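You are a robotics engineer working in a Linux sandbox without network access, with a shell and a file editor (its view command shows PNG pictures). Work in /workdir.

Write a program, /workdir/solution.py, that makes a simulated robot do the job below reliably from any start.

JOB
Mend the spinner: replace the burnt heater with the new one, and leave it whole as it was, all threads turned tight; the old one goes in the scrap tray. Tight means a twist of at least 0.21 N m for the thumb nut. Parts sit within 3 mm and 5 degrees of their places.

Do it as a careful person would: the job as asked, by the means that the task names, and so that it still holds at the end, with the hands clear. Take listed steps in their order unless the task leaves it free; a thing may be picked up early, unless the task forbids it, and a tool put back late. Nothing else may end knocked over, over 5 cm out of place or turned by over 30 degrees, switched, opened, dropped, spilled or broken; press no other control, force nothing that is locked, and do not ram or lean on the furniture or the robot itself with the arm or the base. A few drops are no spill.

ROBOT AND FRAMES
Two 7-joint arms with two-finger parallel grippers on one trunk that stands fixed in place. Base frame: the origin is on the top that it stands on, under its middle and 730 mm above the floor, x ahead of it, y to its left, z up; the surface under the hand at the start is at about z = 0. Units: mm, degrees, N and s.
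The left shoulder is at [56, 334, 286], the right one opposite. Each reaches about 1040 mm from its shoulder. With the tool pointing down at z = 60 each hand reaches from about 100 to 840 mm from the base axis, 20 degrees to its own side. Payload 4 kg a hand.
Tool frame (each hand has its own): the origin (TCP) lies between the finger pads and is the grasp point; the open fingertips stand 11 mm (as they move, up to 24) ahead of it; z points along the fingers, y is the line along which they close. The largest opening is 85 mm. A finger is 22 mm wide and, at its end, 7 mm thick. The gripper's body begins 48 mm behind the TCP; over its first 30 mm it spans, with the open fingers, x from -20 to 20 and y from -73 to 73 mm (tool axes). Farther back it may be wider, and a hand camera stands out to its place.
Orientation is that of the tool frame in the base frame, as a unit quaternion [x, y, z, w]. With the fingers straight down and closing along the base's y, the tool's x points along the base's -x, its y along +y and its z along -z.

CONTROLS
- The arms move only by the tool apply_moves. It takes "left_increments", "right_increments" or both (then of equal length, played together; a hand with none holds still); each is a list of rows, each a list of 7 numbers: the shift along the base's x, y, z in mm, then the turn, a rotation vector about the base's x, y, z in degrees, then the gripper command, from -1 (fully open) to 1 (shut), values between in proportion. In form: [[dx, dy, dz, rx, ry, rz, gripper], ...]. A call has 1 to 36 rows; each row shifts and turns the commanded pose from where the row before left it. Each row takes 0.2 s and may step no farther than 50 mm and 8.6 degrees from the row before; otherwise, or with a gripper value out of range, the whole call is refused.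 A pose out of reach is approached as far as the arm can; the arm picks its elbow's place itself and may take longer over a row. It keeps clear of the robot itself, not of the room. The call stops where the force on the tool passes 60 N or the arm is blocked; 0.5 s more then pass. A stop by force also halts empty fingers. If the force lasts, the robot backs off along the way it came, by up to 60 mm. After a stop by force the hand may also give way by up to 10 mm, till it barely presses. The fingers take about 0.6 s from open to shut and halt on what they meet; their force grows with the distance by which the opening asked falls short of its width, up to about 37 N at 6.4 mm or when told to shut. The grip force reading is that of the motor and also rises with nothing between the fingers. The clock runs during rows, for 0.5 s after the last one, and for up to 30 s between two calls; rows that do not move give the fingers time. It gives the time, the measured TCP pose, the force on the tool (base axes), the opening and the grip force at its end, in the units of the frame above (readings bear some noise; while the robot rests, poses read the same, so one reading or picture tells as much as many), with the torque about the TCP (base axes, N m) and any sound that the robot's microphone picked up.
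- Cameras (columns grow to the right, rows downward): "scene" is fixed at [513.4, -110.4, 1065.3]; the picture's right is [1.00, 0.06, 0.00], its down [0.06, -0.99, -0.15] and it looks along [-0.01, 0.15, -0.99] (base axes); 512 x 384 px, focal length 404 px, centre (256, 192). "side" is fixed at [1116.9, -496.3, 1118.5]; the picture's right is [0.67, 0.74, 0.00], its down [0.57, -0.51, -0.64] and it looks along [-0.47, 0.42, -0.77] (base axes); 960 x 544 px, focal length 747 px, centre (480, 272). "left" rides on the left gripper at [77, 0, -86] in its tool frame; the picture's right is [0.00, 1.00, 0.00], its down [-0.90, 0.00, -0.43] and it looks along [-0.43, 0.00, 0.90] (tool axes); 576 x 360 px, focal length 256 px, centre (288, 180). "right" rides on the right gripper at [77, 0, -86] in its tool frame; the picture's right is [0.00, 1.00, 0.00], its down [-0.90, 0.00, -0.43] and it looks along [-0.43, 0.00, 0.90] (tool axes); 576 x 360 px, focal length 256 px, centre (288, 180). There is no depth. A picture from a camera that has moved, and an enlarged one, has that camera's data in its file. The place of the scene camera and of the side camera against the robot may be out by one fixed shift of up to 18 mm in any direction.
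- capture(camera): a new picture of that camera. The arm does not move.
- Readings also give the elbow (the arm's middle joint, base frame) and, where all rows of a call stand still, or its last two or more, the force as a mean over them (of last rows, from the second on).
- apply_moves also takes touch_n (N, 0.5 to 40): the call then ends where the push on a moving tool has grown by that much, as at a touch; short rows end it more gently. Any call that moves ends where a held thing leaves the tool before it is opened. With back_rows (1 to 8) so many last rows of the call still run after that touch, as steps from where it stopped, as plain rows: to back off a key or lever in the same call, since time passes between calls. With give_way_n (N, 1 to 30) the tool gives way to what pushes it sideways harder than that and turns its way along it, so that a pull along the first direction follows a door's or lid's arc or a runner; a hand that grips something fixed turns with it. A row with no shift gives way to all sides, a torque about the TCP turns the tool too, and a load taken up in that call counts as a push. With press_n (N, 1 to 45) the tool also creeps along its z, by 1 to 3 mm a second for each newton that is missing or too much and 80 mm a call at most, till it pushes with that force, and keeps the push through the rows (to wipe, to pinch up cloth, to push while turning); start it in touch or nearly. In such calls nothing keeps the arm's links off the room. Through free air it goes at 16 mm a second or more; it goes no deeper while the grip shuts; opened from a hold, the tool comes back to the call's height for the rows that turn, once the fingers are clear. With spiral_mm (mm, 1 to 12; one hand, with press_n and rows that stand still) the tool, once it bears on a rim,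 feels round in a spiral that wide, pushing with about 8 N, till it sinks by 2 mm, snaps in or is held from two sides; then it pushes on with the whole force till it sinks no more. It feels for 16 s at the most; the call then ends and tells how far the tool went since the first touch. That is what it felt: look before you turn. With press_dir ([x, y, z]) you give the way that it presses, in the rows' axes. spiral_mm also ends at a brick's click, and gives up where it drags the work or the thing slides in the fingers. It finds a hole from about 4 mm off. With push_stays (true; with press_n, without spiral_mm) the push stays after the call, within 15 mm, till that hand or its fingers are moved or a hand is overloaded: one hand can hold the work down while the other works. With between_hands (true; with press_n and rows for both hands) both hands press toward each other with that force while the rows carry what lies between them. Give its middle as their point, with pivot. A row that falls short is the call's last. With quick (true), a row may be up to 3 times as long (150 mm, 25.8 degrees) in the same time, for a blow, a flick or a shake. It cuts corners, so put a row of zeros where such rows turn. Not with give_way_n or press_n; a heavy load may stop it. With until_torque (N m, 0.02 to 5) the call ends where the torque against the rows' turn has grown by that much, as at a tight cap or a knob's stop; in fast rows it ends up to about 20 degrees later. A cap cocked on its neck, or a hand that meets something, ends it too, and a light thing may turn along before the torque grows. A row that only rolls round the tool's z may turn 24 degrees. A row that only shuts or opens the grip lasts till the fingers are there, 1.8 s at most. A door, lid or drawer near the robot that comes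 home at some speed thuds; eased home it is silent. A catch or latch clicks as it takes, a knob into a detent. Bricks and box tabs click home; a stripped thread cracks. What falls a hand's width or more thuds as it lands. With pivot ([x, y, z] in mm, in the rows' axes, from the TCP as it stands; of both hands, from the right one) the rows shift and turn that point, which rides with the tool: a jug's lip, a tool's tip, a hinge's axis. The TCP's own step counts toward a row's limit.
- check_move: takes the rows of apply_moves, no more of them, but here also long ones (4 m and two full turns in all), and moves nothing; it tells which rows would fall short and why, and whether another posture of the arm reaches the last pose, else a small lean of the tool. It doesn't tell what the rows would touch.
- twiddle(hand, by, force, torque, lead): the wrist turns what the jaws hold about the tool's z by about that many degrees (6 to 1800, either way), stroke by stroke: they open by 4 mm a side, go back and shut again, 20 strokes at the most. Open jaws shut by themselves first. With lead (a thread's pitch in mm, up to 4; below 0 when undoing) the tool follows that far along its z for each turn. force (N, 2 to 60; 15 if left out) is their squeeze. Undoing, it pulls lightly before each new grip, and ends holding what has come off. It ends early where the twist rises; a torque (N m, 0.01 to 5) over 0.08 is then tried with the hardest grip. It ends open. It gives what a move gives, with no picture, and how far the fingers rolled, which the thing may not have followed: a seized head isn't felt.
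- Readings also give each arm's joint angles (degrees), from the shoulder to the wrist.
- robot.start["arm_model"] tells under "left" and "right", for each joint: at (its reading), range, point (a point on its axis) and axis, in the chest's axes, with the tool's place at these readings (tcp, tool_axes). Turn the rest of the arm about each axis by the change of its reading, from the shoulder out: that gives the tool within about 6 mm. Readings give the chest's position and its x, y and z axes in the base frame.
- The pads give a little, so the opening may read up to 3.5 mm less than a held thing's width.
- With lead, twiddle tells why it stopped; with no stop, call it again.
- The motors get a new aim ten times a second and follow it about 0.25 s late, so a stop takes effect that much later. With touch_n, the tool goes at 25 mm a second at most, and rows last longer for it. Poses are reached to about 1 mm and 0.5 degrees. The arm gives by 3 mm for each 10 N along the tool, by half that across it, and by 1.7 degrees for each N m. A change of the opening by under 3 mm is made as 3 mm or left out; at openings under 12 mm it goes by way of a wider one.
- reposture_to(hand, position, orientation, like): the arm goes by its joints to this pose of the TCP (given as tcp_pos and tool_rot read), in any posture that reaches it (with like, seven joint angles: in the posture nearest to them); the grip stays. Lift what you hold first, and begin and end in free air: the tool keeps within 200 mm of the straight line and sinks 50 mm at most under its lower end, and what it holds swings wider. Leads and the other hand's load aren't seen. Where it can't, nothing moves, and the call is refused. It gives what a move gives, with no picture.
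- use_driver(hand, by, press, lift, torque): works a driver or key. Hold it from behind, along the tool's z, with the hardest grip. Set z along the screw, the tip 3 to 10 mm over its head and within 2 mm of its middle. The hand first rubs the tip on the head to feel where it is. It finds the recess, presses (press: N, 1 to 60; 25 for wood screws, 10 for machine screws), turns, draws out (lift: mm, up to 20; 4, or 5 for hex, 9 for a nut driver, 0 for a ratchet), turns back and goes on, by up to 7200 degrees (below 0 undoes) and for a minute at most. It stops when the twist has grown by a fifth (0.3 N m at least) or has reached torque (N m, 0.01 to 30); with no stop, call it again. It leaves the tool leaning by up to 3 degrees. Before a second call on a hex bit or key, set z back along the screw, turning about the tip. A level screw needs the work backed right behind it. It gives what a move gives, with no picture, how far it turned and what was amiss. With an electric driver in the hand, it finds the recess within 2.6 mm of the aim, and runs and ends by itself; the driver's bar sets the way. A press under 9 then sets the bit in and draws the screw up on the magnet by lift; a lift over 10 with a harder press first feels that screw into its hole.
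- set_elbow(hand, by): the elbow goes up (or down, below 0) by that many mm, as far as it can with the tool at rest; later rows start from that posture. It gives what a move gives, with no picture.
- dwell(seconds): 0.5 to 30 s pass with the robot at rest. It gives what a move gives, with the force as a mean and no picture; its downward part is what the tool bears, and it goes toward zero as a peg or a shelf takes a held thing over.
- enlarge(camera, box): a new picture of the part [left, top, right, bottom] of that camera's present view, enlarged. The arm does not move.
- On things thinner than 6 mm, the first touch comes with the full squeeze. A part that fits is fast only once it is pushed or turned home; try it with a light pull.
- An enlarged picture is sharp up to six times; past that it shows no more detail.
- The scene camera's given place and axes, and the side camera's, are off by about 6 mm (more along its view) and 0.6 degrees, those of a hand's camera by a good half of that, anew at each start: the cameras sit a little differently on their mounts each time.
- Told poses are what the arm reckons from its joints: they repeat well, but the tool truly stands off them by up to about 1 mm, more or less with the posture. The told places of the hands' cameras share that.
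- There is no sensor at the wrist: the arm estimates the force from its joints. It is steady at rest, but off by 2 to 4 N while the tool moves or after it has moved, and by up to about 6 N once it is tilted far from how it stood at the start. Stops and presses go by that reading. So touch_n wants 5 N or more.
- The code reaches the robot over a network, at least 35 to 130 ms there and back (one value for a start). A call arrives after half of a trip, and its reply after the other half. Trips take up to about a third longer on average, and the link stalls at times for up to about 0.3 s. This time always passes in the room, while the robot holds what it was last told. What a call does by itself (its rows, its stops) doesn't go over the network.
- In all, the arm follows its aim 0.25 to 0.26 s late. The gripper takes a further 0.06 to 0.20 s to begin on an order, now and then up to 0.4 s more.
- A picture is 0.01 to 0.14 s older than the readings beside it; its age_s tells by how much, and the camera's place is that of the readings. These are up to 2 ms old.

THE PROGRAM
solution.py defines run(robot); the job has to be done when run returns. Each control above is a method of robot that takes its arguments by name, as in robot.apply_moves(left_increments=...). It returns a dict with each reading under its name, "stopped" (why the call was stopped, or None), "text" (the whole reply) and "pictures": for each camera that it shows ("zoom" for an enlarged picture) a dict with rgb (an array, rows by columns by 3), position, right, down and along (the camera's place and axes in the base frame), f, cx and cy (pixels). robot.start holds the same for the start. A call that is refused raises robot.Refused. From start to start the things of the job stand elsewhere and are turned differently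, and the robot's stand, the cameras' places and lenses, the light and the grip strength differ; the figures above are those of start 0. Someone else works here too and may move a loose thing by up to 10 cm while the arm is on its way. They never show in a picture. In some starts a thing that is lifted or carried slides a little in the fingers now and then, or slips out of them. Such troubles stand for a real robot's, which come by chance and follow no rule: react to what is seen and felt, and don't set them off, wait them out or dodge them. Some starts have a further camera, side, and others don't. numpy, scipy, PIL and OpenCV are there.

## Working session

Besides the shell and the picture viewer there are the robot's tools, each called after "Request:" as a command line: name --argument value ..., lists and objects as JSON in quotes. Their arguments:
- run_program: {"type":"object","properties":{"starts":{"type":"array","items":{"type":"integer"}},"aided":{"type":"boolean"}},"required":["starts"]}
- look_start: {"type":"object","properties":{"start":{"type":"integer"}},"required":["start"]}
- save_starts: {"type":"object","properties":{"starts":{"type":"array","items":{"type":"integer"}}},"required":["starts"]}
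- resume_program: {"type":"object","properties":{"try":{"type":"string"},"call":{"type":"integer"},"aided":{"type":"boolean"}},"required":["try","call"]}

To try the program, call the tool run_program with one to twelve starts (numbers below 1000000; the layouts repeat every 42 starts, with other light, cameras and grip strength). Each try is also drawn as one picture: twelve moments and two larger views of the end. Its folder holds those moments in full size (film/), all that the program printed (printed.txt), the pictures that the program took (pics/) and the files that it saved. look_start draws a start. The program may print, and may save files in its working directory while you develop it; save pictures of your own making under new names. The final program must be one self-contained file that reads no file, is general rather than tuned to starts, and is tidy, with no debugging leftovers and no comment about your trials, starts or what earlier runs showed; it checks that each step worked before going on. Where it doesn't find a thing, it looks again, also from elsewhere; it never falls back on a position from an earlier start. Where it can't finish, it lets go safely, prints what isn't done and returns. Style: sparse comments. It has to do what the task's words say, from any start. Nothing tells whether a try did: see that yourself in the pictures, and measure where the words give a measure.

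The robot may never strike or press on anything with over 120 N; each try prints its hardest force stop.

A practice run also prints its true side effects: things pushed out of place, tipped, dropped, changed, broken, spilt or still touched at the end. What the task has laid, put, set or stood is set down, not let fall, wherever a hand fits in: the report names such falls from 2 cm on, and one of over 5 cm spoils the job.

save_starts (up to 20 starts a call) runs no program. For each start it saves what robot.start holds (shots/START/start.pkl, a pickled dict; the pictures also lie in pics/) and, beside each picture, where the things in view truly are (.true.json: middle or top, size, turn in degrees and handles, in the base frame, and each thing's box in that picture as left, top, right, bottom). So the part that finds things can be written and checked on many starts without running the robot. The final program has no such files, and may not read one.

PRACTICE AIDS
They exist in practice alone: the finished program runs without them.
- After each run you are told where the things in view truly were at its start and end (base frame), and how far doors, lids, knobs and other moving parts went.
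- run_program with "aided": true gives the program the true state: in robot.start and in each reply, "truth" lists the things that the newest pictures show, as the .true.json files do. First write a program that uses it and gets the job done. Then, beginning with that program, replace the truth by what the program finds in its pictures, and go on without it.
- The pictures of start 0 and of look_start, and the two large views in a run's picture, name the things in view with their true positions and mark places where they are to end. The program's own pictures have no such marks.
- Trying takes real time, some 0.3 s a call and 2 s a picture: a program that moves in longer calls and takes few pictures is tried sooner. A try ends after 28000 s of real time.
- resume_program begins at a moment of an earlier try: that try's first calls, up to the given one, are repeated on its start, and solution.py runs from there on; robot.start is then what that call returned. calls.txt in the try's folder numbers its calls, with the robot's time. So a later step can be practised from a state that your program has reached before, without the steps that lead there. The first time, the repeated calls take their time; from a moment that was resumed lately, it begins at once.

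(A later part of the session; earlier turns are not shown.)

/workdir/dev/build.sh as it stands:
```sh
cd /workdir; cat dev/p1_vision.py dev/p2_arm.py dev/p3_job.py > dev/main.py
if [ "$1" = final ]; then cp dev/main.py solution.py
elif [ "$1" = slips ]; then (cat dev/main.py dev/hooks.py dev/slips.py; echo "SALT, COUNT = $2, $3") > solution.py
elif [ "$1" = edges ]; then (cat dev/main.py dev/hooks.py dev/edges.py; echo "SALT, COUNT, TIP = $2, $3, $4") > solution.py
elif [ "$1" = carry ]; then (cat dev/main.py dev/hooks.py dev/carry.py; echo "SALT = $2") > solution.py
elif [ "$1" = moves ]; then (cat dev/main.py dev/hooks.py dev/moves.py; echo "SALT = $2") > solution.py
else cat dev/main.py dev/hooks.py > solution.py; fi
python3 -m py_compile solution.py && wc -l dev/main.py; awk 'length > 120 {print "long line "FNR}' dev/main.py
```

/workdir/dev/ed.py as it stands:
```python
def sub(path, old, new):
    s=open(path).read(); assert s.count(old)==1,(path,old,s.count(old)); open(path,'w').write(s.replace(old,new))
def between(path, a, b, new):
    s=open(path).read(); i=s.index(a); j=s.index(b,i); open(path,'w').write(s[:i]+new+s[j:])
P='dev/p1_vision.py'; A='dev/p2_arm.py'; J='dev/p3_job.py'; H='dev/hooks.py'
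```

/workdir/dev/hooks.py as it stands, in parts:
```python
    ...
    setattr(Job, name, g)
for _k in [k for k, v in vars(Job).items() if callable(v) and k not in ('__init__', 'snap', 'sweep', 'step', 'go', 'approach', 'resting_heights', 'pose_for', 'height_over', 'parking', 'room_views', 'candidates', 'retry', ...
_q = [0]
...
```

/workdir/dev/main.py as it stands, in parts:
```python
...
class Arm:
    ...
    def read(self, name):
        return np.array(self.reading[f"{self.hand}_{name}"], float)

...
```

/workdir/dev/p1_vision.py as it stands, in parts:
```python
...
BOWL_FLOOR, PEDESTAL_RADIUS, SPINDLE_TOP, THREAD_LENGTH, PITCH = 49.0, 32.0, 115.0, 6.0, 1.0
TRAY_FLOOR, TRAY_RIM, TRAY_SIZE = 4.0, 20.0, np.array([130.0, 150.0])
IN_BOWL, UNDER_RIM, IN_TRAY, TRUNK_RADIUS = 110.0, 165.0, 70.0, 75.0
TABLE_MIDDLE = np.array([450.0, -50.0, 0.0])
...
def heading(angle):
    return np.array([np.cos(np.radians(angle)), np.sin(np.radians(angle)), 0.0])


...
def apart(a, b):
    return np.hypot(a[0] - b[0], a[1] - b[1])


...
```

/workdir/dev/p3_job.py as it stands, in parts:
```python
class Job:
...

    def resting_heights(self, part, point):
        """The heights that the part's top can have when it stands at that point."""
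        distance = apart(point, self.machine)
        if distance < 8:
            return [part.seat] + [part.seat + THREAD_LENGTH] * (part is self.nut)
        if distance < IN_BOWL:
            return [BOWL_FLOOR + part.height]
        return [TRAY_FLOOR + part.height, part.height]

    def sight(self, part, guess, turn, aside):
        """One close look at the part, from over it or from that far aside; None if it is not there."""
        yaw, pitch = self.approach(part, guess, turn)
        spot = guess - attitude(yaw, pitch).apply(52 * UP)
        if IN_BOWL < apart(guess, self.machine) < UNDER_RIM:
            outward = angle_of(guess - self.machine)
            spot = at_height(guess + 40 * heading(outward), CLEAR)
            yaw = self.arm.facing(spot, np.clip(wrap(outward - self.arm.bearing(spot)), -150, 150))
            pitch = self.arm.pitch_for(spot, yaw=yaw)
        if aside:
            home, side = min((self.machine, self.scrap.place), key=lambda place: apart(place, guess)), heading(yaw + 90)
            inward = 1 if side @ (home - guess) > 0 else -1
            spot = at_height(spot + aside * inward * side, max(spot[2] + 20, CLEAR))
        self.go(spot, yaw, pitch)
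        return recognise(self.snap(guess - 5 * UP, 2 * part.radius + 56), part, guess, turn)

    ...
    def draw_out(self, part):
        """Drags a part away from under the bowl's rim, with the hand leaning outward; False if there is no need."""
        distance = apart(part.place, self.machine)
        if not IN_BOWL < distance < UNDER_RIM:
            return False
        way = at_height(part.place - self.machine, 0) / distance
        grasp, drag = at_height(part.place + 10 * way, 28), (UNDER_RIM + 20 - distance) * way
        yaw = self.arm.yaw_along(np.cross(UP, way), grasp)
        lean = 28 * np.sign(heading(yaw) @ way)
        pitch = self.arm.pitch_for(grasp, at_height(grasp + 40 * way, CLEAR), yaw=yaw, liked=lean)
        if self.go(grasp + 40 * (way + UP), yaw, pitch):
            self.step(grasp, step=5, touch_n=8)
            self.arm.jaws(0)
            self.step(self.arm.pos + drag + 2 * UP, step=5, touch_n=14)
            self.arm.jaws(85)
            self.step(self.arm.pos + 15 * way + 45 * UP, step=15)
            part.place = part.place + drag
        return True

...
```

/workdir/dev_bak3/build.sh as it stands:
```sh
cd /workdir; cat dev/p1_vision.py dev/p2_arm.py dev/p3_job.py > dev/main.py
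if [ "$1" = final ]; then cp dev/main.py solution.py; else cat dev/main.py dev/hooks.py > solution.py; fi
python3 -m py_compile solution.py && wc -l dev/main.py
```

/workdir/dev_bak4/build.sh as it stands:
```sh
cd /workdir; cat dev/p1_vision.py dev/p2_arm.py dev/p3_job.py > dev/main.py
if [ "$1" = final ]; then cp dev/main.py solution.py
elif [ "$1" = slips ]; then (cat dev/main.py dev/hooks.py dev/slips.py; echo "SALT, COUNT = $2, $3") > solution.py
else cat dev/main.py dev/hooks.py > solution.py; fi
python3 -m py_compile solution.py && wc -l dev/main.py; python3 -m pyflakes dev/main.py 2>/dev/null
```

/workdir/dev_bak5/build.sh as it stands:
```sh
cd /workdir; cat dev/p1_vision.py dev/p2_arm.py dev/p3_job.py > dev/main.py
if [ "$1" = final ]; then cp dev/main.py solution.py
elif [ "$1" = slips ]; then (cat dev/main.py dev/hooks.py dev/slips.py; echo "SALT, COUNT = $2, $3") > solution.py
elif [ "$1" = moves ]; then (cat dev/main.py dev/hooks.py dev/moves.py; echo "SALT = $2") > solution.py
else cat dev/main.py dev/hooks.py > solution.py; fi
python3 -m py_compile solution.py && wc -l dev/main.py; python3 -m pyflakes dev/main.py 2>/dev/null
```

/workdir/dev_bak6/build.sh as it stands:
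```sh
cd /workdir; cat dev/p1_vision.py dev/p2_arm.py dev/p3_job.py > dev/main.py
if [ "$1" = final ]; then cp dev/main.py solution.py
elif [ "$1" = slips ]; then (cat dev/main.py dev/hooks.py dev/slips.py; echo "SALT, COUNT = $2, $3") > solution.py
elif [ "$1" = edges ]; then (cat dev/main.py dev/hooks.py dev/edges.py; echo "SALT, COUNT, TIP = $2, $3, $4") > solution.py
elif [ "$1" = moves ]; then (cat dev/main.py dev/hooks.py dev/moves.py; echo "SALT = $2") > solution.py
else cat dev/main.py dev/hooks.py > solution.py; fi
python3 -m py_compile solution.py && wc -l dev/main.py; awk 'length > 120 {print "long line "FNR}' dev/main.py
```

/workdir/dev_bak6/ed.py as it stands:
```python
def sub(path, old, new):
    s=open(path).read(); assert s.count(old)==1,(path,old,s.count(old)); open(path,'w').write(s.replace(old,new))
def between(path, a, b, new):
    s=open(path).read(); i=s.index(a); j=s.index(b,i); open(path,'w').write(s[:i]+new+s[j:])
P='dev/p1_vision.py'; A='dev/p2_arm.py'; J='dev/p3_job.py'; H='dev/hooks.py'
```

```bash
cd /workdir && grep -n -B12 -m4 'EXC.*slipped out' runs/038_start217/log.txt | cut -c1-250 | head -90; grep -c draw_out runs/038_start21*/log.txt; grep '< draw_out True' runs/038_start21*/log.txt
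```

```text
107-  #66 t184 appl 36[   0.1    0.1    0.     0.     0.  -300. ] g0.02  -> [336.1, -159.5, 136.6] F [-0.4, -1.7, -1.4] Mz 0.03 w 41.3 0.0 J [  50   18   23  124  -11   40 -138] ["right joints allow a turn about the tool's z of: [110.0, -360.0]"]
108-  #67 t186 appl 1[0. 0. 0. 0. 0. 0.] g1.00  -> [336.2, -159.6, 136.5] F [-0.6, -2.5, -1.3] Mz 0.07 w 27.2 38.7 J [  50   18   23  124  -11   40 -138] ["right joints allow a turn about the tool's z of: [110.0, -360.0]"]
109-  #68 t193 appl 36[  0.    0.    0.8   0.    0.  300. ] g1.00  -> [336.1, -158.9, 137.0] F [-0.6, 0.4, -1.4] Mz 0.03 w 27.2 38.3 J [ -8  26 -52 122  29  45 119] ["right joints allow a turn about the tool's z of: [360.0, -110.0]"]
110-  #69 t195 appl 6[ 0.  0. 12.  0.  0.  0.] g1.00 {'touch_n': 9} -> [336.4, -159.1, 149.1] F [-1.5, -0.3, -3.8] Mz -0.06 w 27.2 38.6 J [ -9  25 -54 121  28  47 121] ["right joints allow a turn about the tool's z of: [360.0, -110.0]"]
111-  > hold thumb nut [ 336.4 -159.   140. ]
112-   #70 t196 appl 1[0. 0. 0. 0. 0. 0.] g1.00  -> [336.4, -159.0, 149.0] F [-1.5, -0.3, -3.9] Mz -0.04 w 27.2 39.1 J [ -9  25 -54 121  28  47 121] ["right joints allow a turn about the tool's z of: [360.0, -110.0]"]
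113-  < hold (True, (([0., 0., 9.]), (0.0)))
114- < unscrew None
115- > park thumb nut
116-  > see_machine
117-   #71 t197 appl 1[ 0.1  0.1 10.6  0.   0.   0. ] g1.00  -> [335.9, -158.4, 159.8] F [-0.8, -1.6, -2.5] Mz -0.09 w 0.0 21.1 J [-11  24 -55 120  26  49 122] ["right joints allow a turn about the tool's z of: [360.0, -110.0]", 'stopped in row 1 (ri
118-   #72 t198 appl 1[0. 0. 0. 0. 0. 0.] g-0.02  -> [335.9, -158.4, 159.7] F [-0.8, -1.7, -2.5] Mz -0.11 w 43.5 0.0 J [-11  24 -55 120  26  49 122] ["right joints allow a turn about the tool's z of: [360.0, -110.0]"]
119:   !!EXC see_machine Slipped('the thumb nut slipped out of the fingers')
120:  !!EXC park Slipped('the thumb nut slipped out of the fingers')
--
197-   < locate 
198-   > draw_out thumb nut
199-   < draw_out False
200-   > take thumb nut  -148.2288276749606 0
201-    #102 t232 appl 1[0. 0. 0. 0. 0. 0.] g-0.07  -> [336.1, -159.5, 179.8] F [-1.0, 0.5, -1.3] Mz 0.0 w 45.1 0.1 J [ 11  14 -25 118   8  49  -8] ["right joints allow a turn about the tool's z of: [180.0, -260.0]"]
202-    #103 t233 appl 1[ 0.   0.4 -2.9  0.   0.   0. ] g-0.07  -> [336.8, -158.9, 177.2] F [-1.3, -0.5, -0.2] Mz 0.02 w 45.1 0.2 J [ 11  14 -25 119   8  49  -8] ["right joints allow a turn about the tool's z of: [180.0, -260.0]"]
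203-    #104 t236 appl 9[ -0.2   0.  -40.1   0.    0.    0. ] g-0.07 {'touch_n': 8} -> [336.3, -158.4, 137.0] F [0.4, -1.7, -0.2] Mz 0.08 w 45.1 0.1 J [ 13  19 -23 122  11  41 -12] ["right joints allow a turn about the tool's z of: [260.0, -260.0]"]
204-    > hold thumb nut [ 336.2 -159.   128. ]
205-     #105 t237 appl 1[0. 0. 0. 0. 0. 0.] g1.00  -> [336.4, -158.7, 137.0] F [-0.2, -1.2, -0.2] Mz 0.04 w 27.2 38.7 J [ 13  19 -23 122  11  41 -12] ["right joints allow a turn about the tool's z of: [260.0, -260.0]"]
206-    < hold (True, (([-0.3,  0. ,  9. ]), (0.0)))
207-    #106 t239 appl 10[ 0.  -0.2 45.   0.   0.   0. ] g1.00 {'touch_n': 14} -> [336.1, -158.4, 182.4] F [-2.5, -0.9, -2.8] Mz -0.05 w 0.0 31.4 J [ 11  14 -24 118   8  50  -8] ["right joints allow a turn about the tool's z of: [180.0, -260.0]", 'he
208-    #107 t240 appl 1[0. 0. 0. 0. 0. 0.] g-0.02  -> [336.1, -158.4, 182.2] F [-2.4, -0.9, -2.8] Mz -0.04 w 43.2 0.0 J [ 11  14 -24 118   8  50  -8] ["right joints allow a turn about the tool's z of: [180.0, -260.0]"]
209:    !!EXC take Slipped('the thumb nut slipped out of the fingers')
210:   !!EXC pick Slipped('the thumb nut slipped out of the fingers')
runs/038_start211/log.txt:16
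runs/038_start217/log.txt:32
runs/038_start211/log.txt:   < draw_out True
runs/038_start217/log.txt:   < draw_out True
runs/038_start217/log.txt:   < draw_out True
```

```bash
cd /workdir && sed -n '/!!DROP/,$p' runs/038_start222/log.txt | cut -c1-210 | head -45; ls runs/038_start222/ | grep p02
```

```text
   !!DROP burnt heater pitch 18
   #134 t292 appl 2[29.6 -5.1 72.9  0.   0.   0. ] g-1.00  -> [570.4, -77.4, 160.9] F [0.2, 0.0, -0.5] Mz 0.03 w 84.8 0.1 J [  6  62 -47  48  27  95 131] ["right joints allow a turn about the tool's z of: [340.
   !!EXC set_down Slipped('shoved')
  !!EXC scrap_old Slipped('shoved')
 > scrap_old
  > see_tray scrap tray
   #136 t299 appl 17[  65.4   73.6   97.7   -0.1   -0.1 -140.6] g-1.00  -> [636.2, -3.3, 257.5] F [0.2, 0.3, -0.6] Mz 0.13 w 84.8 0.1 J [ 23  39 -13  64  10  61  -6] ["right joints allow a turn about the tool's
   pic 21 {'camera': 'right'}
   . find_tray [744.1  58.    4. ] 0.98
  < see_tray (([744.1,  58. ,   4. ]), 'TRUE', ([743.,  58.,  11.]))
  > pick burnt heater 18
   > locate burnt heater False
    #139 t301 appl 1[0. 0. 0. 0. 0. 0.] g-1.00  -> [636.1, -3.3, 257.6] F [0.3, 0.2, -0.6] Mz 0.11 w 84.8 0.0 J [ 23  39 -13  64  10  60  -6] ["right joints allow a turn about the tool's z of: [200.0, -200.0]"]
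    > measure burnt heater [510.8 -67.   26. ]
     #140 t303 appl 6[-68.6  28.4 -77.8  -3.   17.5 -39.4] g-1.00  -> [567.0, 25.3, 179.1] F [0.3, 1.4, 0.8] Mz -0.12 w 84.8 0.2 J [ 34  49  -3  55   3  76 -47] ["right joints allow a turn about the tool's z of
     pic 22 {'camera': 'right', 'box': [298, 129, 462, 232]}
     . match_pose 1 [497.1 -59.5  26. ] 0.28 tilt 0
     . fit_rings [497.1 -59.9  26.4] tilt 0.5 seen 0.23
     . match_pose 9 [497.1 -59.5  26. ] 0.28 tilt 0
     . fit_rings [497.1 -59.9  26.4] tilt 0.5 seen 0.23
     . match_pose 360 [493.7 -63.3  22.4] 0.35 tilt 12
     . fit_rings [497.3 -60.8  30. ] tilt 11.2 seen 0.30
     #143 t318 appl 3[-17.  -98.7 -19.8   0.    0.    0. ] g-1.00  -> [550.2, -74.3, 160.1] F [0.3, 2.3, 1.2] Mz -0.13 w 84.8 0.0 J [ 25  40  -4  76   3  64 -40] ["right joints allow a turn about the tool's z o
     pic 23 {'camera': 'right', 'box': [201, 134, 376, 244]}
     . match_pose 1 [492.7 -63.3  26. ] 0.32 tilt 0
     . fit_rings [493.6 -63.2  27.6] tilt 1.2 seen 0.42
     . match_pose 9 [492.7 -63.3  26. ] 0.32 tilt 0
     . fit_rings [493.6 -63.2  27.6] tilt 1.2 seen 0.42
     . match_pose 360 [493.7 -63.5  22.5] 0.38 tilt 12
     . fit_rings [494.4 -63.6  24.5] tilt 12.0 seen 0.37
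     #146 t332 appl 3[-32.9 -95.   20.    0.    0.    0.3] g-1.00  -> [516.9, -168.5, 179.7] F [0.3, 2.4, 0.4] Mz -0.13 w 84.8 0.2 J [ 17  31  -4  90   2  60 -32] ["right joints allow a turn about the tool's z 
     pic 24 {'camera': 'right', 'box': [115, 129, 279, 231]}
     . match_pose 1 [494.4 -64.3  24.5] 0.33 tilt 12
     . fit_rings [495.1 -65.8  27.4] tilt 11.7 seen 0.32
     . match_pose 9 [492.6 -62.4  24.5] 0.25 tilt 0
     . fit_rings [492.9 -63.   26.1] tilt 0.8 seen 0.36
     . match_pose 360 [494.4 -63.6  24.5] 0.32 tilt 12
     . fit_rings [494.2 -64.   24.1] tilt 11.8 seen 0.33
    < measure (None, 'TRUE', (([492., -63.,  26.]), 0, 'age', 0))
    > measure_on_edge burnt heater [510.8 -67.   26. ]
     #149 t348 appl 3[  0.    0.  100.1   0.    0.    0. ] g-1.00  -> [516.9, -168.7, 280.4] F [0.0, 0.5, 0.5] Mz -0.13 w 84.8 0.0 J [ 17  26  -4  78   2  76 -31] ["right joints allow a turn about the tool's z 
     #150 t350 appl 6[-34.9  85.1   8.5   4.4 -24.2  39.8] g-1.00  -> [482.0, -83.7, 288.8] F [0.6, 1.0, -0.9] Mz -0.05 w 84.8 0.0 J [ 18  10 -14 104   6  40  -5] ["right joints allow a turn about the tool's z 
     pic 25 {'camera': 'right', 'box': [116, 71, 460, 286]}
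     > edge_match burnt heater  [510.8 -67.   26. ] 120
     < edge_match (([392.8, -12. ,  77. ]), '0.09', '90')
p020_measure.pkl
p021_see_tray.pkl
p022_measure.pkl
p023_measure.pkl
p024_measure.pkl
p025_measure_on_edge.pkl
p026_see_machine.pkl
p027_locate.pkl
p028_locate.pkl
p029_measure.pkl
```

```bash
cd /workdir && python3 - <<'E'
exec(open('dev/ed.py').read())
sub(P,'IN_BOWL, UNDER_RIM, IN_TRAY, TRUNK_RADIUS = 110.0,','IN_BOWL, UNDER_RIM, IN_TRAY, TRUNK_RADIUS = 115.0,')
sub(J,'''    def resting_heights(self''','''    def under_rim(self, point):
        return point[2] < BOWL_FLOOR and apart(point, self.machine) < UNDER_RIM

    def resting_heights(self''')
sub(J,'        if IN_BOWL < apart(guess, self.machine) < UNDER_RIM:\n','        if self.under_rim(guess):\n')
sub(J,'''        distance = apart(part.place, self.machine)
        if not IN_BOWL < distance < UNDER_RIM:
            return False
''','''        if not self.under_rim(part.place):
            return False
        distance = apart(part.place, self.machine)
''')
sub(J,'''            home, side = min((self.machine, self.scrap.place), key=lambda place: apart(place, guess)), heading(yaw + 90)
''','''            side = heading(yaw + 90)
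            home = min((self.machine, self.scrap.place), key=lambda place: apart(place, guess))
''')
sub(H,"'on_bench',","'on_bench', 'under_rim',")
E
rm -rf dev_bak7; cp -r dev dev_bak7; sh dev/build.sh slips 7 3; sed -n 1,60p dev/slips.py
```

```text
1270 dev/main.py


# ---- dev: let parts fall on purpose, to practise the recovery
_rng = [None]; _plan = {}
_go = Job.go
def _go2(self, pos, yaw, pitch=0.0, clear=CLEAR):
    if _rng[0] is None:
        _rng[0] = np.random.default_rng(int(sum(abs(np.array(t.get('centre', [0]))).sum() for t in self.robot.start['truth'] if t['name'] == 'hire floss maker')) + 1000 * SALT)
        r = _rng[0]
        for n in r.permutation(['thumb nut', 'lid', 'burnt heater', 'new heater'])[:COUNT]:
            _plan[n] = dict(phase=r.integers(2) if n in ('thumb nut', 'lid') else 0, r=r.uniform(6, 45) if n in ('thumb nut', 'lid') else r.uniform(12, 105))
    part, arm = self.held, self.arm
    p = part and _plan.get(part.name)
    if p and arm.hand == 'right' and apart(pos, arm.pos) > 40:
        a, b = apart(arm.pos, self.machine), apart(pos, self.machine)
        if min(a, b) < p['r'] < max(a, b) and (part.name.endswith('heater') or (a > b) == p['phase']):
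            del _plan[part.name]
            self.step(at_height(arm.pos, max(arm.pos[2], CLEAR)))
            f = min(np.linspace(0, 1, 200), key=lambda f: abs(apart(arm.pos + f * (pos - arm.pos), self.machine) - p['r']))
            self.step(at_height(arm.pos + f * (pos - arm.pos), CLEAR), arm.yaw + f * (yaw - arm.yaw), arm.pitch)
            LOG('!!DROP', part.name, 'r %.0f' % p['r'])
            arm.jaws(part.face.width + 7); arm.jaws(0); self.check_grip()
    return _go(self, pos, yaw, pitch, clear)
Job.go = _go2
```

Request:
run_program --starts '[201,204,208,213,219,224]' --aided true

```text
start 201: the program ran to its end; ended at 929 s after 454 calls; force stops 0; side effects: none; picture: runs/039_start201/film.png
truly, at the start (base frame, mm): hire floss maker middle [305.0, -223.0, 58.0], turned -67.0 degrees; new heater middle [128.0, 102.0, 17.0], turned -72.0 degrees; spinner lid middle [305.0, -223.0, 92.0], turned -67.0 degrees; thumb nut middle [305.0, -223.0, 114.0], turned -67.0 degrees; burnt heater middle [305.0, -223.0, 71.0], turned -67.0 degrees; scrap tray top [603.0, -427.0, 4.0], turned -81.0 degrees; favour jar lid middle [506.0, 81.0, 81.0], turned 135.0 degrees; favour jar middle [506.0, 81.0, 43.0], turned 135.0 degrees; scrap tray middle [603.0, -427.0, 11.0], turned -81.0 degrees; kraft party bag middle [392.0, 194.0, 59.0]; floss maker leaflet middle [711.0, -151.0, 133.0], turned -43.0 degrees
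truly, at the end (base frame, mm): hire floss maker middle [305.0, -223.0, 58.0], turned -67.0 degrees; new heater middle [305.0, -223.0, 71.0], turned -46.0 degrees; spinner lid middle [305.0, -223.0, 92.0], turned -158.0 degrees; thumb nut middle [305.0, -223.0, 113.0], turned 85.0 degrees; burnt heater middle [604.0, -427.0, 17.0], turned -99.0 degrees; scrap tray top [603.0, -427.0, 4.0], turned -81.0 degrees; scrap tray middle [603.0, -427.0, 11.0], turned -81.0 degrees; floss maker leaflet middle [711.0, -151.0, 133.0], turned -43.0 degrees
the thumb nut slipped out of the fingers
the new heater slipped out of the fingers
the lid slipped out of the fingers
The spinner is mended.

start 204: the program ran to its end; ended at 999 s after 525 calls; force stops 0; side effects: none; picture: runs/039_start204/film.png
truly, at the start (base frame, mm): hire floss maker middle [329.0, -245.0, 58.0], turned -68.0 degrees; new heater middle [156.0, 60.0, 17.0], turned -52.0 degrees; spinner lid middle [329.0, -245.0, 92.0], turned -68.0 degrees; thumb nut middle [329.0, -245.0, 114.0], turned -68.0 degrees; burnt heater middle [329.0, -245.0, 71.0], turned -68.0 degrees; scrap tray top [601.0, -412.0, 4.0], turned -58.0 degrees; favour jar lid middle [506.0, 11.0, 81.0], turned 135.0 degrees; favour jar middle [506.0, 11.0, 43.0], turned 135.0 degrees; kraft party bag middle [392.0, 124.0, 59.0]; scrap tray middle [601.0, -412.0, 11.0], turned -58.0 degrees
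truly, at the end (base frame, mm): hire floss maker middle [329.0, -245.0, 58.0], turned -68.0 degrees; new heater middle [328.0, -245.0, 71.0], turned -20.0 degrees; spinner lid middle [329.0, -245.0, 92.0], turned 2.0 degrees; thumb nut middle [329.0, -245.0, 113.0], turned 86.0 degrees; burnt heater middle [600.0, -413.0, 17.0], turned -95.0 degrees; scrap tray top [601.0, -412.0, 4.0], turned -58.0 degrees; scrap tray middle [601.0, -412.0, 11.0], turned -58.0 degrees; floss maker leaflet middle [732.0, -218.0, 133.0], turned -43.0 degrees
the thumb nut slipped out of the fingers
the lid slipped out of the fingers
the new heater slipped out of the fingers
The spinner is mended.

start 208: the program ran to its end; ended at 1008 s after 508 calls; force stops 0; side effects: none; picture: runs/039_start208/film.png
truly, at the start (base frame, mm): hire floss maker middle [422.0, 20.0, 58.0], turned 11.0 degrees; new heater middle [129.0, 144.0, 17.0], turned -6.0 degrees; spinner lid middle [422.0, 20.0, 92.0], turned 11.0 degrees; thumb nut middle [422.0, 20.0, 114.0], turned 11.0 degrees; burnt heater middle [422.0, 20.0, 71.0], turned 11.0 degrees; scrap tray top [775.0, 47.0, 4.0], turned -35.0 degrees; favour jar lid middle [400.0, 315.0, 81.0], turned -180.0 degrees; kraft party bag middle [240.0, 315.0, 59.0]; favour jar middle [400.0, 315.0, 43.0], turned -180.0 degrees; spares tray middle [130.0, 148.0, 11.0], turned -6.0 degrees
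truly, at the end (base frame, mm): hire floss maker middle [422.0, 20.0, 58.0], turned 11.0 degrees; new heater middle [422.0, 21.0, 71.0], turned -136.0 degrees; spinner lid middle [422.0, 21.0, 92.0], turned -58.0 degrees; thumb nut middle [422.0, 20.0, 113.0], turned -171.0 degrees; burnt heater middle [776.0, 46.0, 17.0], turned -5.0 degrees; scrap tray top [775.0, 47.0, 4.0], turned -35.0 degrees; scrap tray middle [775.0, 47.0, 11.0], turned -35.0 degrees; floss maker leaflet middle [742.0, 298.0, 133.0], turned -2.0 degrees; favour jar lid middle [400.0, 315.0, 81.0], turned -180.0 degrees; kraft party bag middle [240.0, 315.0, 59.0]; favour jar middle [400.0, 315.0, 43.0], turned -180.0 degrees
the thumb nut slipped out of the fingers
the lid slipped out of the fingers
the new heater slipped out of the fingers
The spinner is mended.

start 213: the program ran to its end; ended at 1032 s after 495 calls; force stops 0; side effects: none; picture: runs/039_start213/film.png
truly, at the start (base frame, mm): hire floss maker middle [449.0, -44.0, 58.0], turned 27.0 degrees; new heater middle [165.0, 99.0, 17.0], turned -25.0 degrees; spinner lid middle [449.0, -44.0, 92.0], turned 27.0 degrees; thumb nut middle [449.0, -44.0, 114.0], turned 27.0 degrees; burnt heater middle [449.0, -44.0, 71.0], turned 27.0 degrees; scrap tray top [765.0, 68.0, 4.0], turned 15.0 degrees; favour jar lid middle [400.0, 315.0, 81.0], turned -180.0 degrees; favour jar middle [400.0, 315.0, 43.0], turned -180.0 degrees; kraft party bag middle [240.0, 315.0, 59.0]; floss maker leaflet middle [736.0, 292.0, 133.0], turned 2.0 degrees; spares tray middle [166.0, 103.0, 11.0], turned -25.0 degrees
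truly, at the end (base frame, mm): hire floss maker middle [449.0, -44.0, 58.0], turned 27.0 degrees; new heater middle [449.0, -44.0, 71.0], turned -65.0 degrees; spinner lid middle [449.0, -44.0, 92.0], turned -53.0 degrees; thumb nut middle [449.0, -44.0, 113.0], turned -138.0 degrees; burnt heater middle [768.0, 70.0, 17.0], turned 75.0 degrees; scrap tray top [765.0, 68.0, 4.0], turned 15.0 degrees; scrap tray middle [765.0, 68.0, 11.0], turned 15.0 degrees; floss maker leaflet middle [736.0, 292.0, 133.0], turned 2.0 degrees; favour jar lid middle [400.0, 315.0, 81.0], turned -180.0 degrees; kraft party bag middle [240.0, 315.0, 59.0]; favour jar middle [400.0, 315.0, 43.0], turned -180.0 degrees
the thumb nut slipped out of the fingers
the burnt heater slipped out of the fingers
the lid slipped out of the fingers
The spinner is mended.

start 219: the program ran to its end; ended at 898 s after 450 calls; force stops 0; side effects: none; picture: runs/039_start219/film.png
truly, at the start (base frame, mm): hire floss maker middle [481.0, -47.0, 58.0], turned 24.0 degrees; new heater middle [160.0, 141.0, 17.0], turned -23.0 degrees; spinner lid middle [481.0, -47.0, 92.0], turned 24.0 degrees; thumb nut middle [481.0, -47.0, 114.0], turned 25.0 degrees; burnt heater middle [481.0, -47.0, 71.0], turned 24.0 degrees; scrap tray top [755.0, 41.0, 4.0], turned 12.0 degrees; favour jar lid middle [400.0, 315.0, 81.0], turned -180.0 degrees; favour jar middle [400.0, 315.0, 43.0], turned -180.0 degrees; floss maker leaflet middle [667.0, 289.0, 133.0], turned -1.0 degrees; kraft party bag middle [240.0, 315.0, 59.0]; spares tray middle [161.0, 145.0, 11.0], turned -23.0 degrees
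truly, at the end (base frame, mm): hire floss maker middle [482.0, -47.0, 58.0], turned 24.0 degrees; new heater middle [482.0, -46.0, 71.0], turned 0.0 degrees; spinner lid middle [482.0, -46.0, 92.0], turned -30.0 degrees; thumb nut middle [482.0, -47.0, 113.0], turned -142.0 degrees; burnt heater middle [757.0, 40.0, 17.0], turned 18.0 degrees; scrap tray top [755.0, 41.0, 4.0], turned 12.0 degrees; scrap tray middle [755.0, 41.0, 11.0], turned 12.0 degrees; floss maker leaflet middle [667.0, 289.0, 133.0], turned -1.0 degrees; favour jar lid middle [400.0, 315.0, 81.0], turned -180.0 degrees; kraft party bag middle [240.0, 315.0, 59.0]; favour jar middle [400.0, 315.0, 43.0], turned -180.0 degrees
the thumb nut slipped out of the fingers
the new heater slipped out of the fingers
the lid slipped out of the fingers
The spinner is mended.

start 224: the program ran to its end; ended at 1017 s after 489 calls; force stops 0; side effects: none; picture: runs/039_start224/film.png
truly, at the start (base frame, mm): hire floss maker middle [506.0, -19.0, 58.0], turned 19.0 degrees; new heater middle [165.0, 59.0, 17.0], turned 1.0 degrees; spinner lid middle [506.0, -19.0, 92.0], turned 19.0 degrees; thumb nut middle [506.0, -19.0, 114.0], turned 19.0 degrees; burnt heater middle [506.0, -19.0, 71.0], turned 19.0 degrees; scrap tray top [775.0, 84.0, 4.0], turned 7.0 degrees; favour jar lid middle [400.0, 315.0, 81.0], turned -180.0 degrees; favour jar middle [400.0, 315.0, 43.0], turned -180.0 degrees; kraft party bag middle [240.0, 315.0, 59.0]; floss maker leaflet middle [721.0, 298.0, 133.0], turned -2.0 degrees
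truly, at the end (base frame, mm): hire floss maker middle [506.0, -19.0, 58.0], turned 19.0 degrees; new heater middle [506.0, -19.0, 71.0], turned -113.0 degrees; spinner lid middle [506.0, -19.0, 92.0], turned -73.0 degrees; thumb nut middle [506.0, -19.0, 113.0], turned 70.0 degrees; burnt heater middle [774.0, 84.0, 17.0], turned 166.0 degrees; scrap tray top [775.0, 84.0, 4.0], turned 7.0 degrees; scrap tray middle [775.0, 84.0, 11.0], turned 7.0 degrees; floss maker leaflet middle [721.0, 298.0, 133.0], turned -2.0 degrees; favour jar lid middle [400.0, 315.0, 81.0], turned -180.0 degrees; kraft party bag middle [240.0, 315.0, 59.0]; favour jar middle [400.0, 315.0, 43.0], turned -180.0 degrees
the lid slipped out of the fingers
the burnt heater slipped out of the fingers
the new heater slipped out of the fingers
The spinner is mended.
```

```bash
cd /workdir && sh dev/build.sh final && python3 -m pyflakes solution.py 2>/dev/null; grep -nE '#|print\(|open\(|truth|LOG|pickle' solution.py; python3 - <<'E'
import ast,re
s=open('/workdir/solution.py').read()
t=ast.parse(s)
names=[n.name for n in ast.walk(t) if isinstance(n,(ast.FunctionDef,ast.ClassDef))]
for n in t.body:
    if isinstance(n,ast.Assign):
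        for g in n.targets:
            names+= [e.id for e in ast.walk(g) if isinstance(e,ast.Name)]
print('unused:',[n for n in names if len(re.findall(r'\b'+n+r'\b',s))<2])
E
cp solution.py final_v3.py; md5sum solution.py
```

```text
1270 dev/main.py
16:# Lengths in mm. A ring is a circular edge: (radius, height).
29:# Colours as ranges of hue (degrees), saturation and value.
46:# A heater on edge is pinched by its two ends; its place is then its middle.
358:        # The bowl is of steel as well, but has no edges beside the pedestal's.
448:                # Rows count in tenths, so each one makes up for the rounding of the one before.
515:    # Looking
810:                # Of two like fits, a slide downward is the likelier one.
823:    # Moving
1110:    # The steps of the job
1118:                print(slip)
1244:            print(slip)
1266:            print(f"Stopped: {trouble}. Not done: {'; '.join(name for name, _ in steps[number:])}.")
1269:        print("The spinner is mended.")
unused: ['__post_init__']
11126b00d47d9e84fe9493c148ad06ba  solution.py
```

Request:
run_program --starts '[136,137,138,139,140,141,142,143,144,145,146,147]'

```text
start 136: the program ran to its end; ended at 580 s after 285 calls; force stops 0; side effects: none; picture: runs/040_start136/film.png
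truly, at the start (base frame, mm): hire floss maker middle [315.0, -216.0, 58.0], turned -71.0 degrees; new heater middle [125.0, 100.0, 17.0], turned -35.0 degrees; spinner lid middle [315.0, -216.0, 92.0], turned -71.0 degrees; thumb nut middle [315.0, -216.0, 114.0], turned -71.0 degrees; burnt heater middle [315.0, -216.0, 71.0], turned -71.0 degrees; scrap tray top [588.0, -335.0, 4.0], turned -28.0 degrees; floss maker leaflet middle [679.0, -138.0, 133.0], turned -46.0 degrees; favour jar lid middle [506.0, 81.0, 81.0], turned 135.0 degrees; favour jar middle [506.0, 81.0, 43.0], turned 135.0 degrees; kraft party bag middle [392.0, 194.0, 59.0]; scrap tray middle [588.0, -335.0, 11.0], turned -28.0 degrees
truly, at the end (base frame, mm): hire floss maker middle [315.0, -216.0, 58.0], turned -71.0 degrees; new heater middle [315.0, -216.0, 71.0], turned -92.0 degrees; spinner lid middle [315.0, -216.0, 92.0], turned -36.0 degrees; thumb nut middle [315.0, -216.0, 113.0], turned -37.0 degrees; burnt heater middle [588.0, -336.0, 17.0], turned -96.0 degrees; scrap tray top [588.0, -335.0, 4.0], turned -28.0 degrees; scrap tray middle [588.0, -335.0, 11.0], turned -28.0 degrees; floss maker leaflet middle [679.0, -138.0, 133.0], turned -46.0 degrees
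The spinner is mended.

start 137: the program ran to its end; ended at 591 s after 286 calls; force stops 0; side effects: none; picture: runs/040_start137/film.png
truly, at the start (base frame, mm): hire floss maker middle [273.0, -193.0, 58.0], turned -25.0 degrees; new heater middle [139.0, 73.0, 17.0], turned -66.0 degrees; spinner lid middle [273.0, -193.0, 92.0], turned -25.0 degrees; thumb nut middle [273.0, -193.0, 114.0], turned -25.0 degrees; burnt heater middle [273.0, -193.0, 71.0], turned -25.0 degrees; scrap tray top [584.0, -328.0, 4.0], turned -35.0 degrees; favour jar lid middle [506.0, 81.0, 81.0], turned 135.0 degrees; floss maker leaflet middle [700.0, -117.0, 133.0], turned -46.0 degrees; favour jar middle [506.0, 81.0, 43.0], turned 135.0 degrees; kraft party bag middle [392.0, 194.0, 59.0]; scrap tray middle [584.0, -328.0, 11.0], turned -35.0 degrees
truly, at the end (base frame, mm): hire floss maker middle [273.0, -193.0, 58.0], turned -25.0 degrees; new heater middle [273.0, -193.0, 71.0], turned -109.0 degrees; spinner lid middle [273.0, -193.0, 92.0], turned -37.0 degrees; thumb nut middle [273.0, -193.0, 113.0], turned 22.0 degrees; burnt heater middle [585.0, -327.0, 17.0], turned -55.0 degrees; scrap tray top [584.0, -328.0, 4.0], turned -35.0 degrees; scrap tray middle [584.0, -328.0, 11.0], turned -35.0 degrees; floss maker leaflet middle [700.0, -117.0, 133.0], turned -46.0 degrees
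The spinner is mended.

start 138: the program ran to its end; ended at 632 s after 295 calls; force stops 0; side effects: none; picture: runs/040_start138/film.png
truly, at the start (base frame, mm): hire floss maker middle [372.0, -43.0, 58.0], turned -5.0 degrees; new heater middle [93.0, 164.0, 17.0], turned 19.0 degrees; spinner lid middle [372.0, -43.0, 92.0], turned -5.0 degrees; thumb nut middle [372.0, -43.0, 114.0], turned -5.0 degrees; burnt heater middle [372.0, -43.0, 71.0], turned -5.0 degrees; scrap tray top [743.0, 58.0, 4.0], turned 25.0 degrees; favour jar lid middle [350.0, 315.0, 81.0], turned -180.0 degrees; favour jar middle [350.0, 315.0, 43.0], turned -180.0 degrees; kraft party bag middle [190.0, 315.0, 59.0]; floss maker leaflet middle [699.0, 300.0, 133.0], turned 1.0 degrees; spares tray middle [92.0, 168.0, 11.0], turned 19.0 degrees
truly, at the end (base frame, mm): hire floss maker middle [372.0, -43.0, 58.0], turned -5.0 degrees; new heater middle [372.0, -42.0, 71.0], turned -25.0 degrees; spinner lid middle [373.0, -42.0, 92.0], turned -17.0 degrees; thumb nut middle [372.0, -43.0, 113.0], turned 32.0 degrees; burnt heater middle [744.0, 59.0, 17.0], turned -17.0 degrees; scrap tray top [743.0, 58.0, 4.0], turned 25.0 degrees; scrap tray middle [743.0, 58.0, 11.0], turned 25.0 degrees; floss maker leaflet middle [699.0, 300.0, 133.0], turned 1.0 degrees; favour jar lid middle [350.0, 315.0, 81.0], turned -180.0 degrees; kraft party bag middle [190.0, 315.0, 59.0]; favour jar middle [350.0, 315.0, 43.0], turned -180.0 degrees
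The spinner is mended.

start 139: the program ran to its end; ended at 576 s after 288 calls; force stops 0; side effects: none; picture: runs/040_start139/film.png
truly, at the start (base frame, mm): hire floss maker middle [441.0, -58.0, 58.0], turned 16.0 degrees; new heater middle [156.0, 41.0, 17.0], turned -19.0 degrees; spinner lid middle [441.0, -58.0, 92.0], turned 16.0 degrees; thumb nut middle [441.0, -58.0, 114.0], turned 16.0 degrees; burnt heater middle [441.0, -58.0, 71.0], turned 16.0 degrees; scrap tray top [708.0, 58.0, 4.0], turned -12.0 degrees; favour jar lid middle [400.0, 315.0, 81.0], turned -180.0 degrees; kraft party bag middle [240.0, 315.0, 59.0]; favour jar middle [400.0, 315.0, 43.0], turned -180.0 degrees; spares tray middle [157.0, 45.0, 11.0], turned -19.0 degrees
truly, at the end (base frame, mm): hire floss maker middle [441.0, -58.0, 58.0], turned 16.0 degrees; new heater middle [441.0, -58.0, 71.0], turned -60.0 degrees; spinner lid middle [441.0, -58.0, 92.0], turned 5.0 degrees; thumb nut middle [441.0, -58.0, 113.0], turned 54.0 degrees; burnt heater middle [708.0, 58.0, 17.0], turned 13.0 degrees; scrap tray top [708.0, 57.0, 4.0], turned -12.0 degrees; scrap tray middle [708.0, 57.0, 11.0], turned -12.0 degrees; floss maker leaflet middle [671.0, 289.0, 133.0], turned -4.0 degrees; favour jar lid middle [400.0, 315.0, 81.0], turned -180.0 degrees; kraft party bag middle [240.0, 315.0, 59.0]; favour jar middle [400.0, 315.0, 43.0], turned -180.0 degrees
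The spinner is mended.

start 140: the program ran to its end; ended at 560 s after 285 calls; force stops 0; side effects: none; picture: runs/040_start140/film.png
truly, at the start (base frame, mm): hire floss maker middle [506.0, -19.0, 58.0], turned 19.0 degrees; new heater middle [165.0, 59.0, 17.0], turned 1.0 degrees; spinner lid middle [506.0, -19.0, 92.0], turned 19.0 degrees; thumb nut middle [506.0, -19.0, 114.0], turned 19.0 degrees; burnt heater middle [506.0, -19.0, 71.0], turned 19.0 degrees; scrap tray top [775.0, 84.0, 4.0], turned 7.0 degrees; favour jar lid middle [400.0, 315.0, 81.0], turned -180.0 degrees; kraft party bag middle [240.0, 315.0, 59.0]; favour jar middle [400.0, 315.0, 43.0], turned -180.0 degrees; spares tray middle [165.0, 63.0, 11.0], turned 1.0 degrees
truly, at the end (base frame, mm): hire floss maker middle [506.0, -19.0, 58.0], turned 19.0 degrees; new heater middle [506.0, -19.0, 71.0], turned -40.0 degrees; spinner lid middle [506.0, -19.0, 92.0], turned 6.0 degrees; thumb nut middle [506.0, -19.0, 113.0], turned 63.0 degrees; burnt heater middle [776.0, 85.0, 17.0], turned 14.0 degrees; scrap tray top [775.0, 84.0, 4.0], turned 7.0 degrees; scrap tray middle [775.0, 84.0, 11.0], turned 7.0 degrees; floss maker leaflet middle [721.0, 298.0, 133.0], turned -2.0 degrees; favour jar lid middle [400.0, 315.0, 81.0], turned -180.0 degrees; kraft party bag middle [240.0, 315.0, 59.0]; favour jar middle [400.0, 315.0, 43.0], turned -180.0 degrees
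The spinner is mended.

start 141: the program ran to its end; ended at 649 s after 316 calls; force stops 0; side effects: none; picture: runs/040_start141/film.png
truly, at the start (base frame, mm): hire floss maker middle [380.0, -24.0, 58.0], turned 13.0 degrees; new heater middle [120.0, 139.0, 17.0], turned -16.0 degrees; spinner lid middle [380.0, -24.0, 92.0], turned 13.0 degrees; thumb nut middle [380.0, -24.0, 114.0], turned 13.0 degrees; burnt heater middle [380.0, -24.0, 71.0], turned 13.0 degrees; scrap tray top [721.0, 50.0, 4.0], turned 28.0 degrees; favour jar lid middle [350.0, 315.0, 81.0], turned -180.0 degrees; favour jar middle [350.0, 315.0, 43.0], turned -180.0 degrees; kraft party bag middle [190.0, 315.0, 59.0]; floss maker leaflet middle [652.0, 296.0, 133.0], turned -3.0 degrees; spares tray middle [121.0, 143.0, 11.0], turned -16.0 degrees
truly, at the end (base frame, mm): hire floss maker middle [380.0, -24.0, 58.0], turned 13.0 degrees; new heater middle [381.0, -24.0, 71.0], turned -50.0 degrees; spinner lid middle [380.0, -24.0, 92.0], turned 0.0 degrees; thumb nut middle [380.0, -24.0, 113.0], turned 48.0 degrees; burnt heater middle [723.0, 49.0, 17.0], turned -1.0 degrees; scrap tray top [721.0, 50.0, 4.0], turned 28.0 degrees; scrap tray middle [721.0, 50.0, 11.0], turned 28.0 degrees; floss maker leaflet middle [652.0, 296.0, 133.0], turned -3.0 degrees; favour jar lid middle [350.0, 315.0, 81.0], turned -180.0 degrees; kraft party bag middle [190.0, 315.0, 59.0]; favour jar middle [350.0, 315.0, 43.0], turned -180.0 degrees
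The spinner is mended.

start 142: the program ran to its end; ended at 600 s after 296 calls; force stops 0; side effects: none; picture: runs/040_start142/film.png
truly, at the start (base frame, mm): hire floss maker middle [281.0, -159.0, 58.0], turned -33.0 degrees; new heater middle [151.0, 130.0, 17.0], turned -45.0 degrees; spinner lid middle [281.0, -159.0, 92.0], turned -33.0 degrees; thumb nut middle [281.0, -159.0, 114.0], turned -33.0 degrees; burnt heater middle [281.0, -159.0, 71.0], turned -33.0 degrees; scrap tray top [566.0, -324.0, 4.0], turned -46.0 degrees; favour jar lid middle [506.0, 81.0, 81.0], turned 135.0 degrees; favour jar middle [506.0, 81.0, 43.0], turned 135.0 degrees; kraft party bag middle [392.0, 194.0, 59.0]; scrap tray middle [566.0, -324.0, 11.0], turned -46.0 degrees; floss maker leaflet middle [742.0, -206.0, 133.0], turned -47.0 degrees
truly, at the end (base frame, mm): hire floss maker middle [281.0, -159.0, 58.0], turned -33.0 degrees; new heater middle [281.0, -159.0, 71.0], turned -87.0 degrees; spinner lid middle [281.0, -159.0, 92.0], turned -44.0 degrees; thumb nut middle [281.0, -159.0, 113.0], turned 7.0 degrees; burnt heater middle [566.0, -323.0, 17.0], turned -72.0 degrees; scrap tray top [566.0, -324.0, 4.0], turned -46.0 degrees; scrap tray middle [566.0, -324.0, 11.0], turned -46.0 degrees; floss maker leaflet middle [742.0, -206.0, 133.0], turned -47.0 degrees
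The spinner is mended.

start 143: the program ran to its end; ended at 588 s after 287 calls; force stops 0; side effects: none; picture: runs/040_start143/film.png
truly, at the start (base frame, mm): hire floss maker middle [460.0, -42.0, 58.0], turned 1.0 degrees; new heater middle [162.0, 147.0, 17.0], turned -11.0 degrees; spinner lid middle [460.0, -42.0, 92.0], turned 1.0 degrees; thumb nut middle [460.0, -42.0, 114.0], turned 1.0 degrees; burnt heater middle [460.0, -42.0, 71.0], turned 1.0 degrees; scrap tray top [743.0, 53.0, 4.0], turned 2.0 degrees; favour jar lid middle [400.0, 315.0, 81.0], turned -180.0 degrees; favour jar middle [400.0, 315.0, 43.0], turned -180.0 degrees; kraft party bag middle [240.0, 315.0, 59.0]; floss maker leaflet middle [738.0, 309.0, 133.0], turned 1.0 degrees; spares tray middle [162.0, 151.0, 11.0], turned -11.0 degrees
truly, at the end (base frame, mm): hire floss maker middle [460.0, -42.0, 58.0], turned 1.0 degrees; new heater middle [459.0, -42.0, 71.0], turned -53.0 degrees; spinner lid middle [460.0, -42.0, 92.0], turned -12.0 degrees; thumb nut middle [460.0, -42.0, 113.0], turned 41.0 degrees; burnt heater middle [744.0, 53.0, 17.0], turned -11.0 degrees; scrap tray top [743.0, 53.0, 4.0], turned 2.0 degrees; scrap tray middle [743.0, 53.0, 11.0], turned 2.0 degrees; floss maker leaflet middle [738.0, 309.0, 133.0], turned 1.0 degrees; favour jar lid middle [400.0, 315.0, 81.0], turned -180.0 degrees; kraft party bag middle [240.0, 315.0, 59.0]; favour jar middle [400.0, 315.0, 43.0], turned -180.0 degrees
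The spinner is mended.

start 144: the program ran to its end; ended at 581 s after 281 calls; force stops 0; side effects: none; picture: runs/040_start144/film.png
truly, at the start (base frame, mm): hire floss maker middle [302.0, -127.0, 58.0], turned -89.0 degrees; new heater middle [287.0, 234.0, 17.0], turned -112.0 degrees; spinner lid middle [302.0, -127.0, 92.0], turned -89.0 degrees; thumb nut middle [302.0, -127.0, 114.0], turned -89.0 degrees; burnt heater middle [302.0, -127.0, 71.0], turned -89.0 degrees; scrap tray top [349.0, -394.0, 4.0], turned -98.0 degrees; favour jar lid middle [565.0, -50.0, 81.0], turned 90.0 degrees; kraft party bag middle [565.0, 110.0, 59.0]; favour jar middle [565.0, -50.0, 43.0], turned 90.0 degrees; floss maker leaflet middle [547.0, -442.0, 133.0], turned -91.0 degrees; scrap tray middle [349.0, -394.0, 11.0], turned -98.0 degrees
truly, at the end (base frame, mm): hire floss maker middle [302.0, -127.0, 58.0], turned -89.0 degrees; new heater middle [302.0, -127.0, 71.0], turned -139.0 degrees; spinner lid middle [302.0, -127.0, 92.0], turned -100.0 degrees; thumb nut middle [302.0, -127.0, 113.0], turned -47.0 degrees; burnt heater middle [349.0, -393.0, 17.0], turned -142.0 degrees; scrap tray top [349.0, -394.0, 4.0], turned -98.0 degrees; scrap tray middle [349.0, -394.0, 11.0], turned -98.0 degrees; floss maker leaflet middle [547.0, -442.0, 133.0], turned -91.0 degrees; favour box middle [412.0, 630.0, 33.0], turned 3.0 degrees
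truly, parts that move: second chair seat turns from 0 (shut) to 360 (open) degrees: 0 at the start, 0 to 0 on the way, 0 at the end
The spinner is mended.

start 145: the program ran to its end; ended at 599 s after 297 calls; force stops 0; side effects: none; picture: runs/040_start145/film.png
truly, at the start (base frame, mm): hire floss maker middle [435.0, 13.0, 58.0], turned -30.0 degrees; new heater middle [154.0, 65.0, 17.0], turned -7.0 degrees; spinner lid middle [435.0, 13.0, 92.0], turned -30.0 degrees; thumb nut middle [435.0, 13.0, 114.0], turned -30.0 degrees; burnt heater middle [435.0, 13.0, 71.0], turned -30.0 degrees; scrap tray top [769.0, 29.0, 4.0], turned -23.0 degrees; favour jar lid middle [400.0, 315.0, 81.0], turned -180.0 degrees; favour jar middle [400.0, 315.0, 43.0], turned -180.0 degrees; kraft party bag middle [240.0, 315.0, 59.0]; spares tray middle [155.0, 69.0, 11.0], turned -7.0 degrees; floss maker leaflet middle [768.0, 310.0, 133.0], turned 2.0 degrees
truly, at the end (base frame, mm): hire floss maker middle [435.0, 13.0, 58.0], turned -30.0 degrees; new heater middle [434.0, 12.0, 71.0], turned -41.0 degrees; spinner lid middle [434.0, 13.0, 92.0], turned -44.0 degrees; thumb nut middle [435.0, 13.0, 113.0], turned 19.0 degrees; burnt heater middle [770.0, 29.0, 17.0], turned -46.0 degrees; scrap tray top [769.0, 29.0, 4.0], turned -23.0 degrees; scrap tray middle [769.0, 29.0, 11.0], turned -23.0 degrees; floss maker leaflet middle [768.0, 310.0, 133.0], turned 2.0 degrees; favour jar lid middle [400.0, 315.0, 81.0], turned -180.0 degrees; kraft party bag middle [240.0, 315.0, 59.0]; favour jar middle [400.0, 315.0, 43.0], turned -180.0 degrees
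The spinner is mended.

start 146: the program ran to its end; ended at 592 s after 284 calls; force stops 0; side effects: none; picture: runs/040_start146/film.png
truly, at the start (base frame, mm): hire floss maker middle [428.0, -80.0, 58.0], turned 19.0 degrees; new heater middle [160.0, 98.0, 17.0], turned 12.0 degrees; spinner lid middle [428.0, -80.0, 92.0], turned 19.0 degrees; thumb nut middle [428.0, -80.0, 114.0], turned 19.0 degrees; burnt heater middle [428.0, -80.0, 71.0], turned 19.0 degrees; scrap tray top [754.0, 27.0, 4.0], turned 25.0 degrees; favour jar lid middle [400.0, 315.0, 81.0], turned -180.0 degrees; kraft party bag middle [240.0, 315.0, 59.0]; favour jar middle [400.0, 315.0, 43.0], turned -180.0 degrees; spares tray middle [159.0, 102.0, 11.0], turned 12.0 degrees
truly, at the end (base frame, mm): hire floss maker middle [428.0, -80.0, 58.0], turned 19.0 degrees; new heater middle [428.0, -80.0, 71.0], turned -33.0 degrees; spinner lid middle [428.0, -80.0, 92.0], turned 6.0 degrees; thumb nut middle [428.0, -80.0, 113.0], turned 69.0 degrees; burnt heater middle [750.0, 26.0, 17.0], turned 12.0 degrees; scrap tray top [754.0, 27.0, 4.0], turned 25.0 degrees; scrap tray middle [754.0, 27.0, 11.0], turned 25.0 degrees; floss maker leaflet middle [726.0, 279.0, 133.0], turned -2.0 degrees; favour jar lid middle [400.0, 315.0, 81.0], turned -180.0 degrees; kraft party bag middle [240.0, 315.0, 59.0]; favour jar middle [400.0, 315.0, 43.0], turned -180.0 degrees
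The spinner is mended.

start 147: the program ran to its end; ended at 590 s after 296 calls; force stops 0; side effects: none; picture: runs/040_start147/film.png
truly, at the start (base frame, mm): hire floss maker middle [493.0, -70.0, 58.0], turned 5.0 degrees; new heater middle [134.0, 138.0, 17.0], turned 15.0 degrees; spinner lid middle [493.0, -70.0, 92.0], turned 5.0 degrees; thumb nut middle [493.0, -70.0, 114.0], turned 5.0 degrees; burnt heater middle [493.0, -70.0, 71.0], turned 5.0 degrees; scrap tray top [814.0, 58.0, 4.0], turned -22.0 degrees; favour jar lid middle [400.0, 315.0, 81.0], turned -180.0 degrees; favour jar middle [400.0, 315.0, 43.0], turned -180.0 degrees; kraft party bag middle [240.0, 315.0, 59.0]; floss maker leaflet middle [775.0, 295.0, 133.0], turned 2.0 degrees
truly, at the end (base frame, mm): hire floss maker middle [493.0, -70.0, 58.0], turned 5.0 degrees; new heater middle [494.0, -70.0, 71.0], turned -36.0 degrees; spinner lid middle [493.0, -71.0, 92.0], turned -12.0 degrees; thumb nut middle [493.0, -70.0, 113.0], turned 59.0 degrees; burnt heater middle [814.0, 57.0, 17.0], turned 1.0 degrees; scrap tray top [814.0, 58.0, 4.0], turned -22.0 degrees; scrap tray middle [814.0, 58.0, 11.0], turned -22.0 degrees; floss maker leaflet middle [775.0, 295.0, 133.0], turned 2.0 degrees; favour jar lid middle [400.0, 315.0, 81.0], turned -180.0 degrees; kraft party bag middle [240.0, 315.0, 59.0]; favour jar middle [400.0, 315.0, 43.0], turned -180.0 degrees
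The spinner is mended.
```

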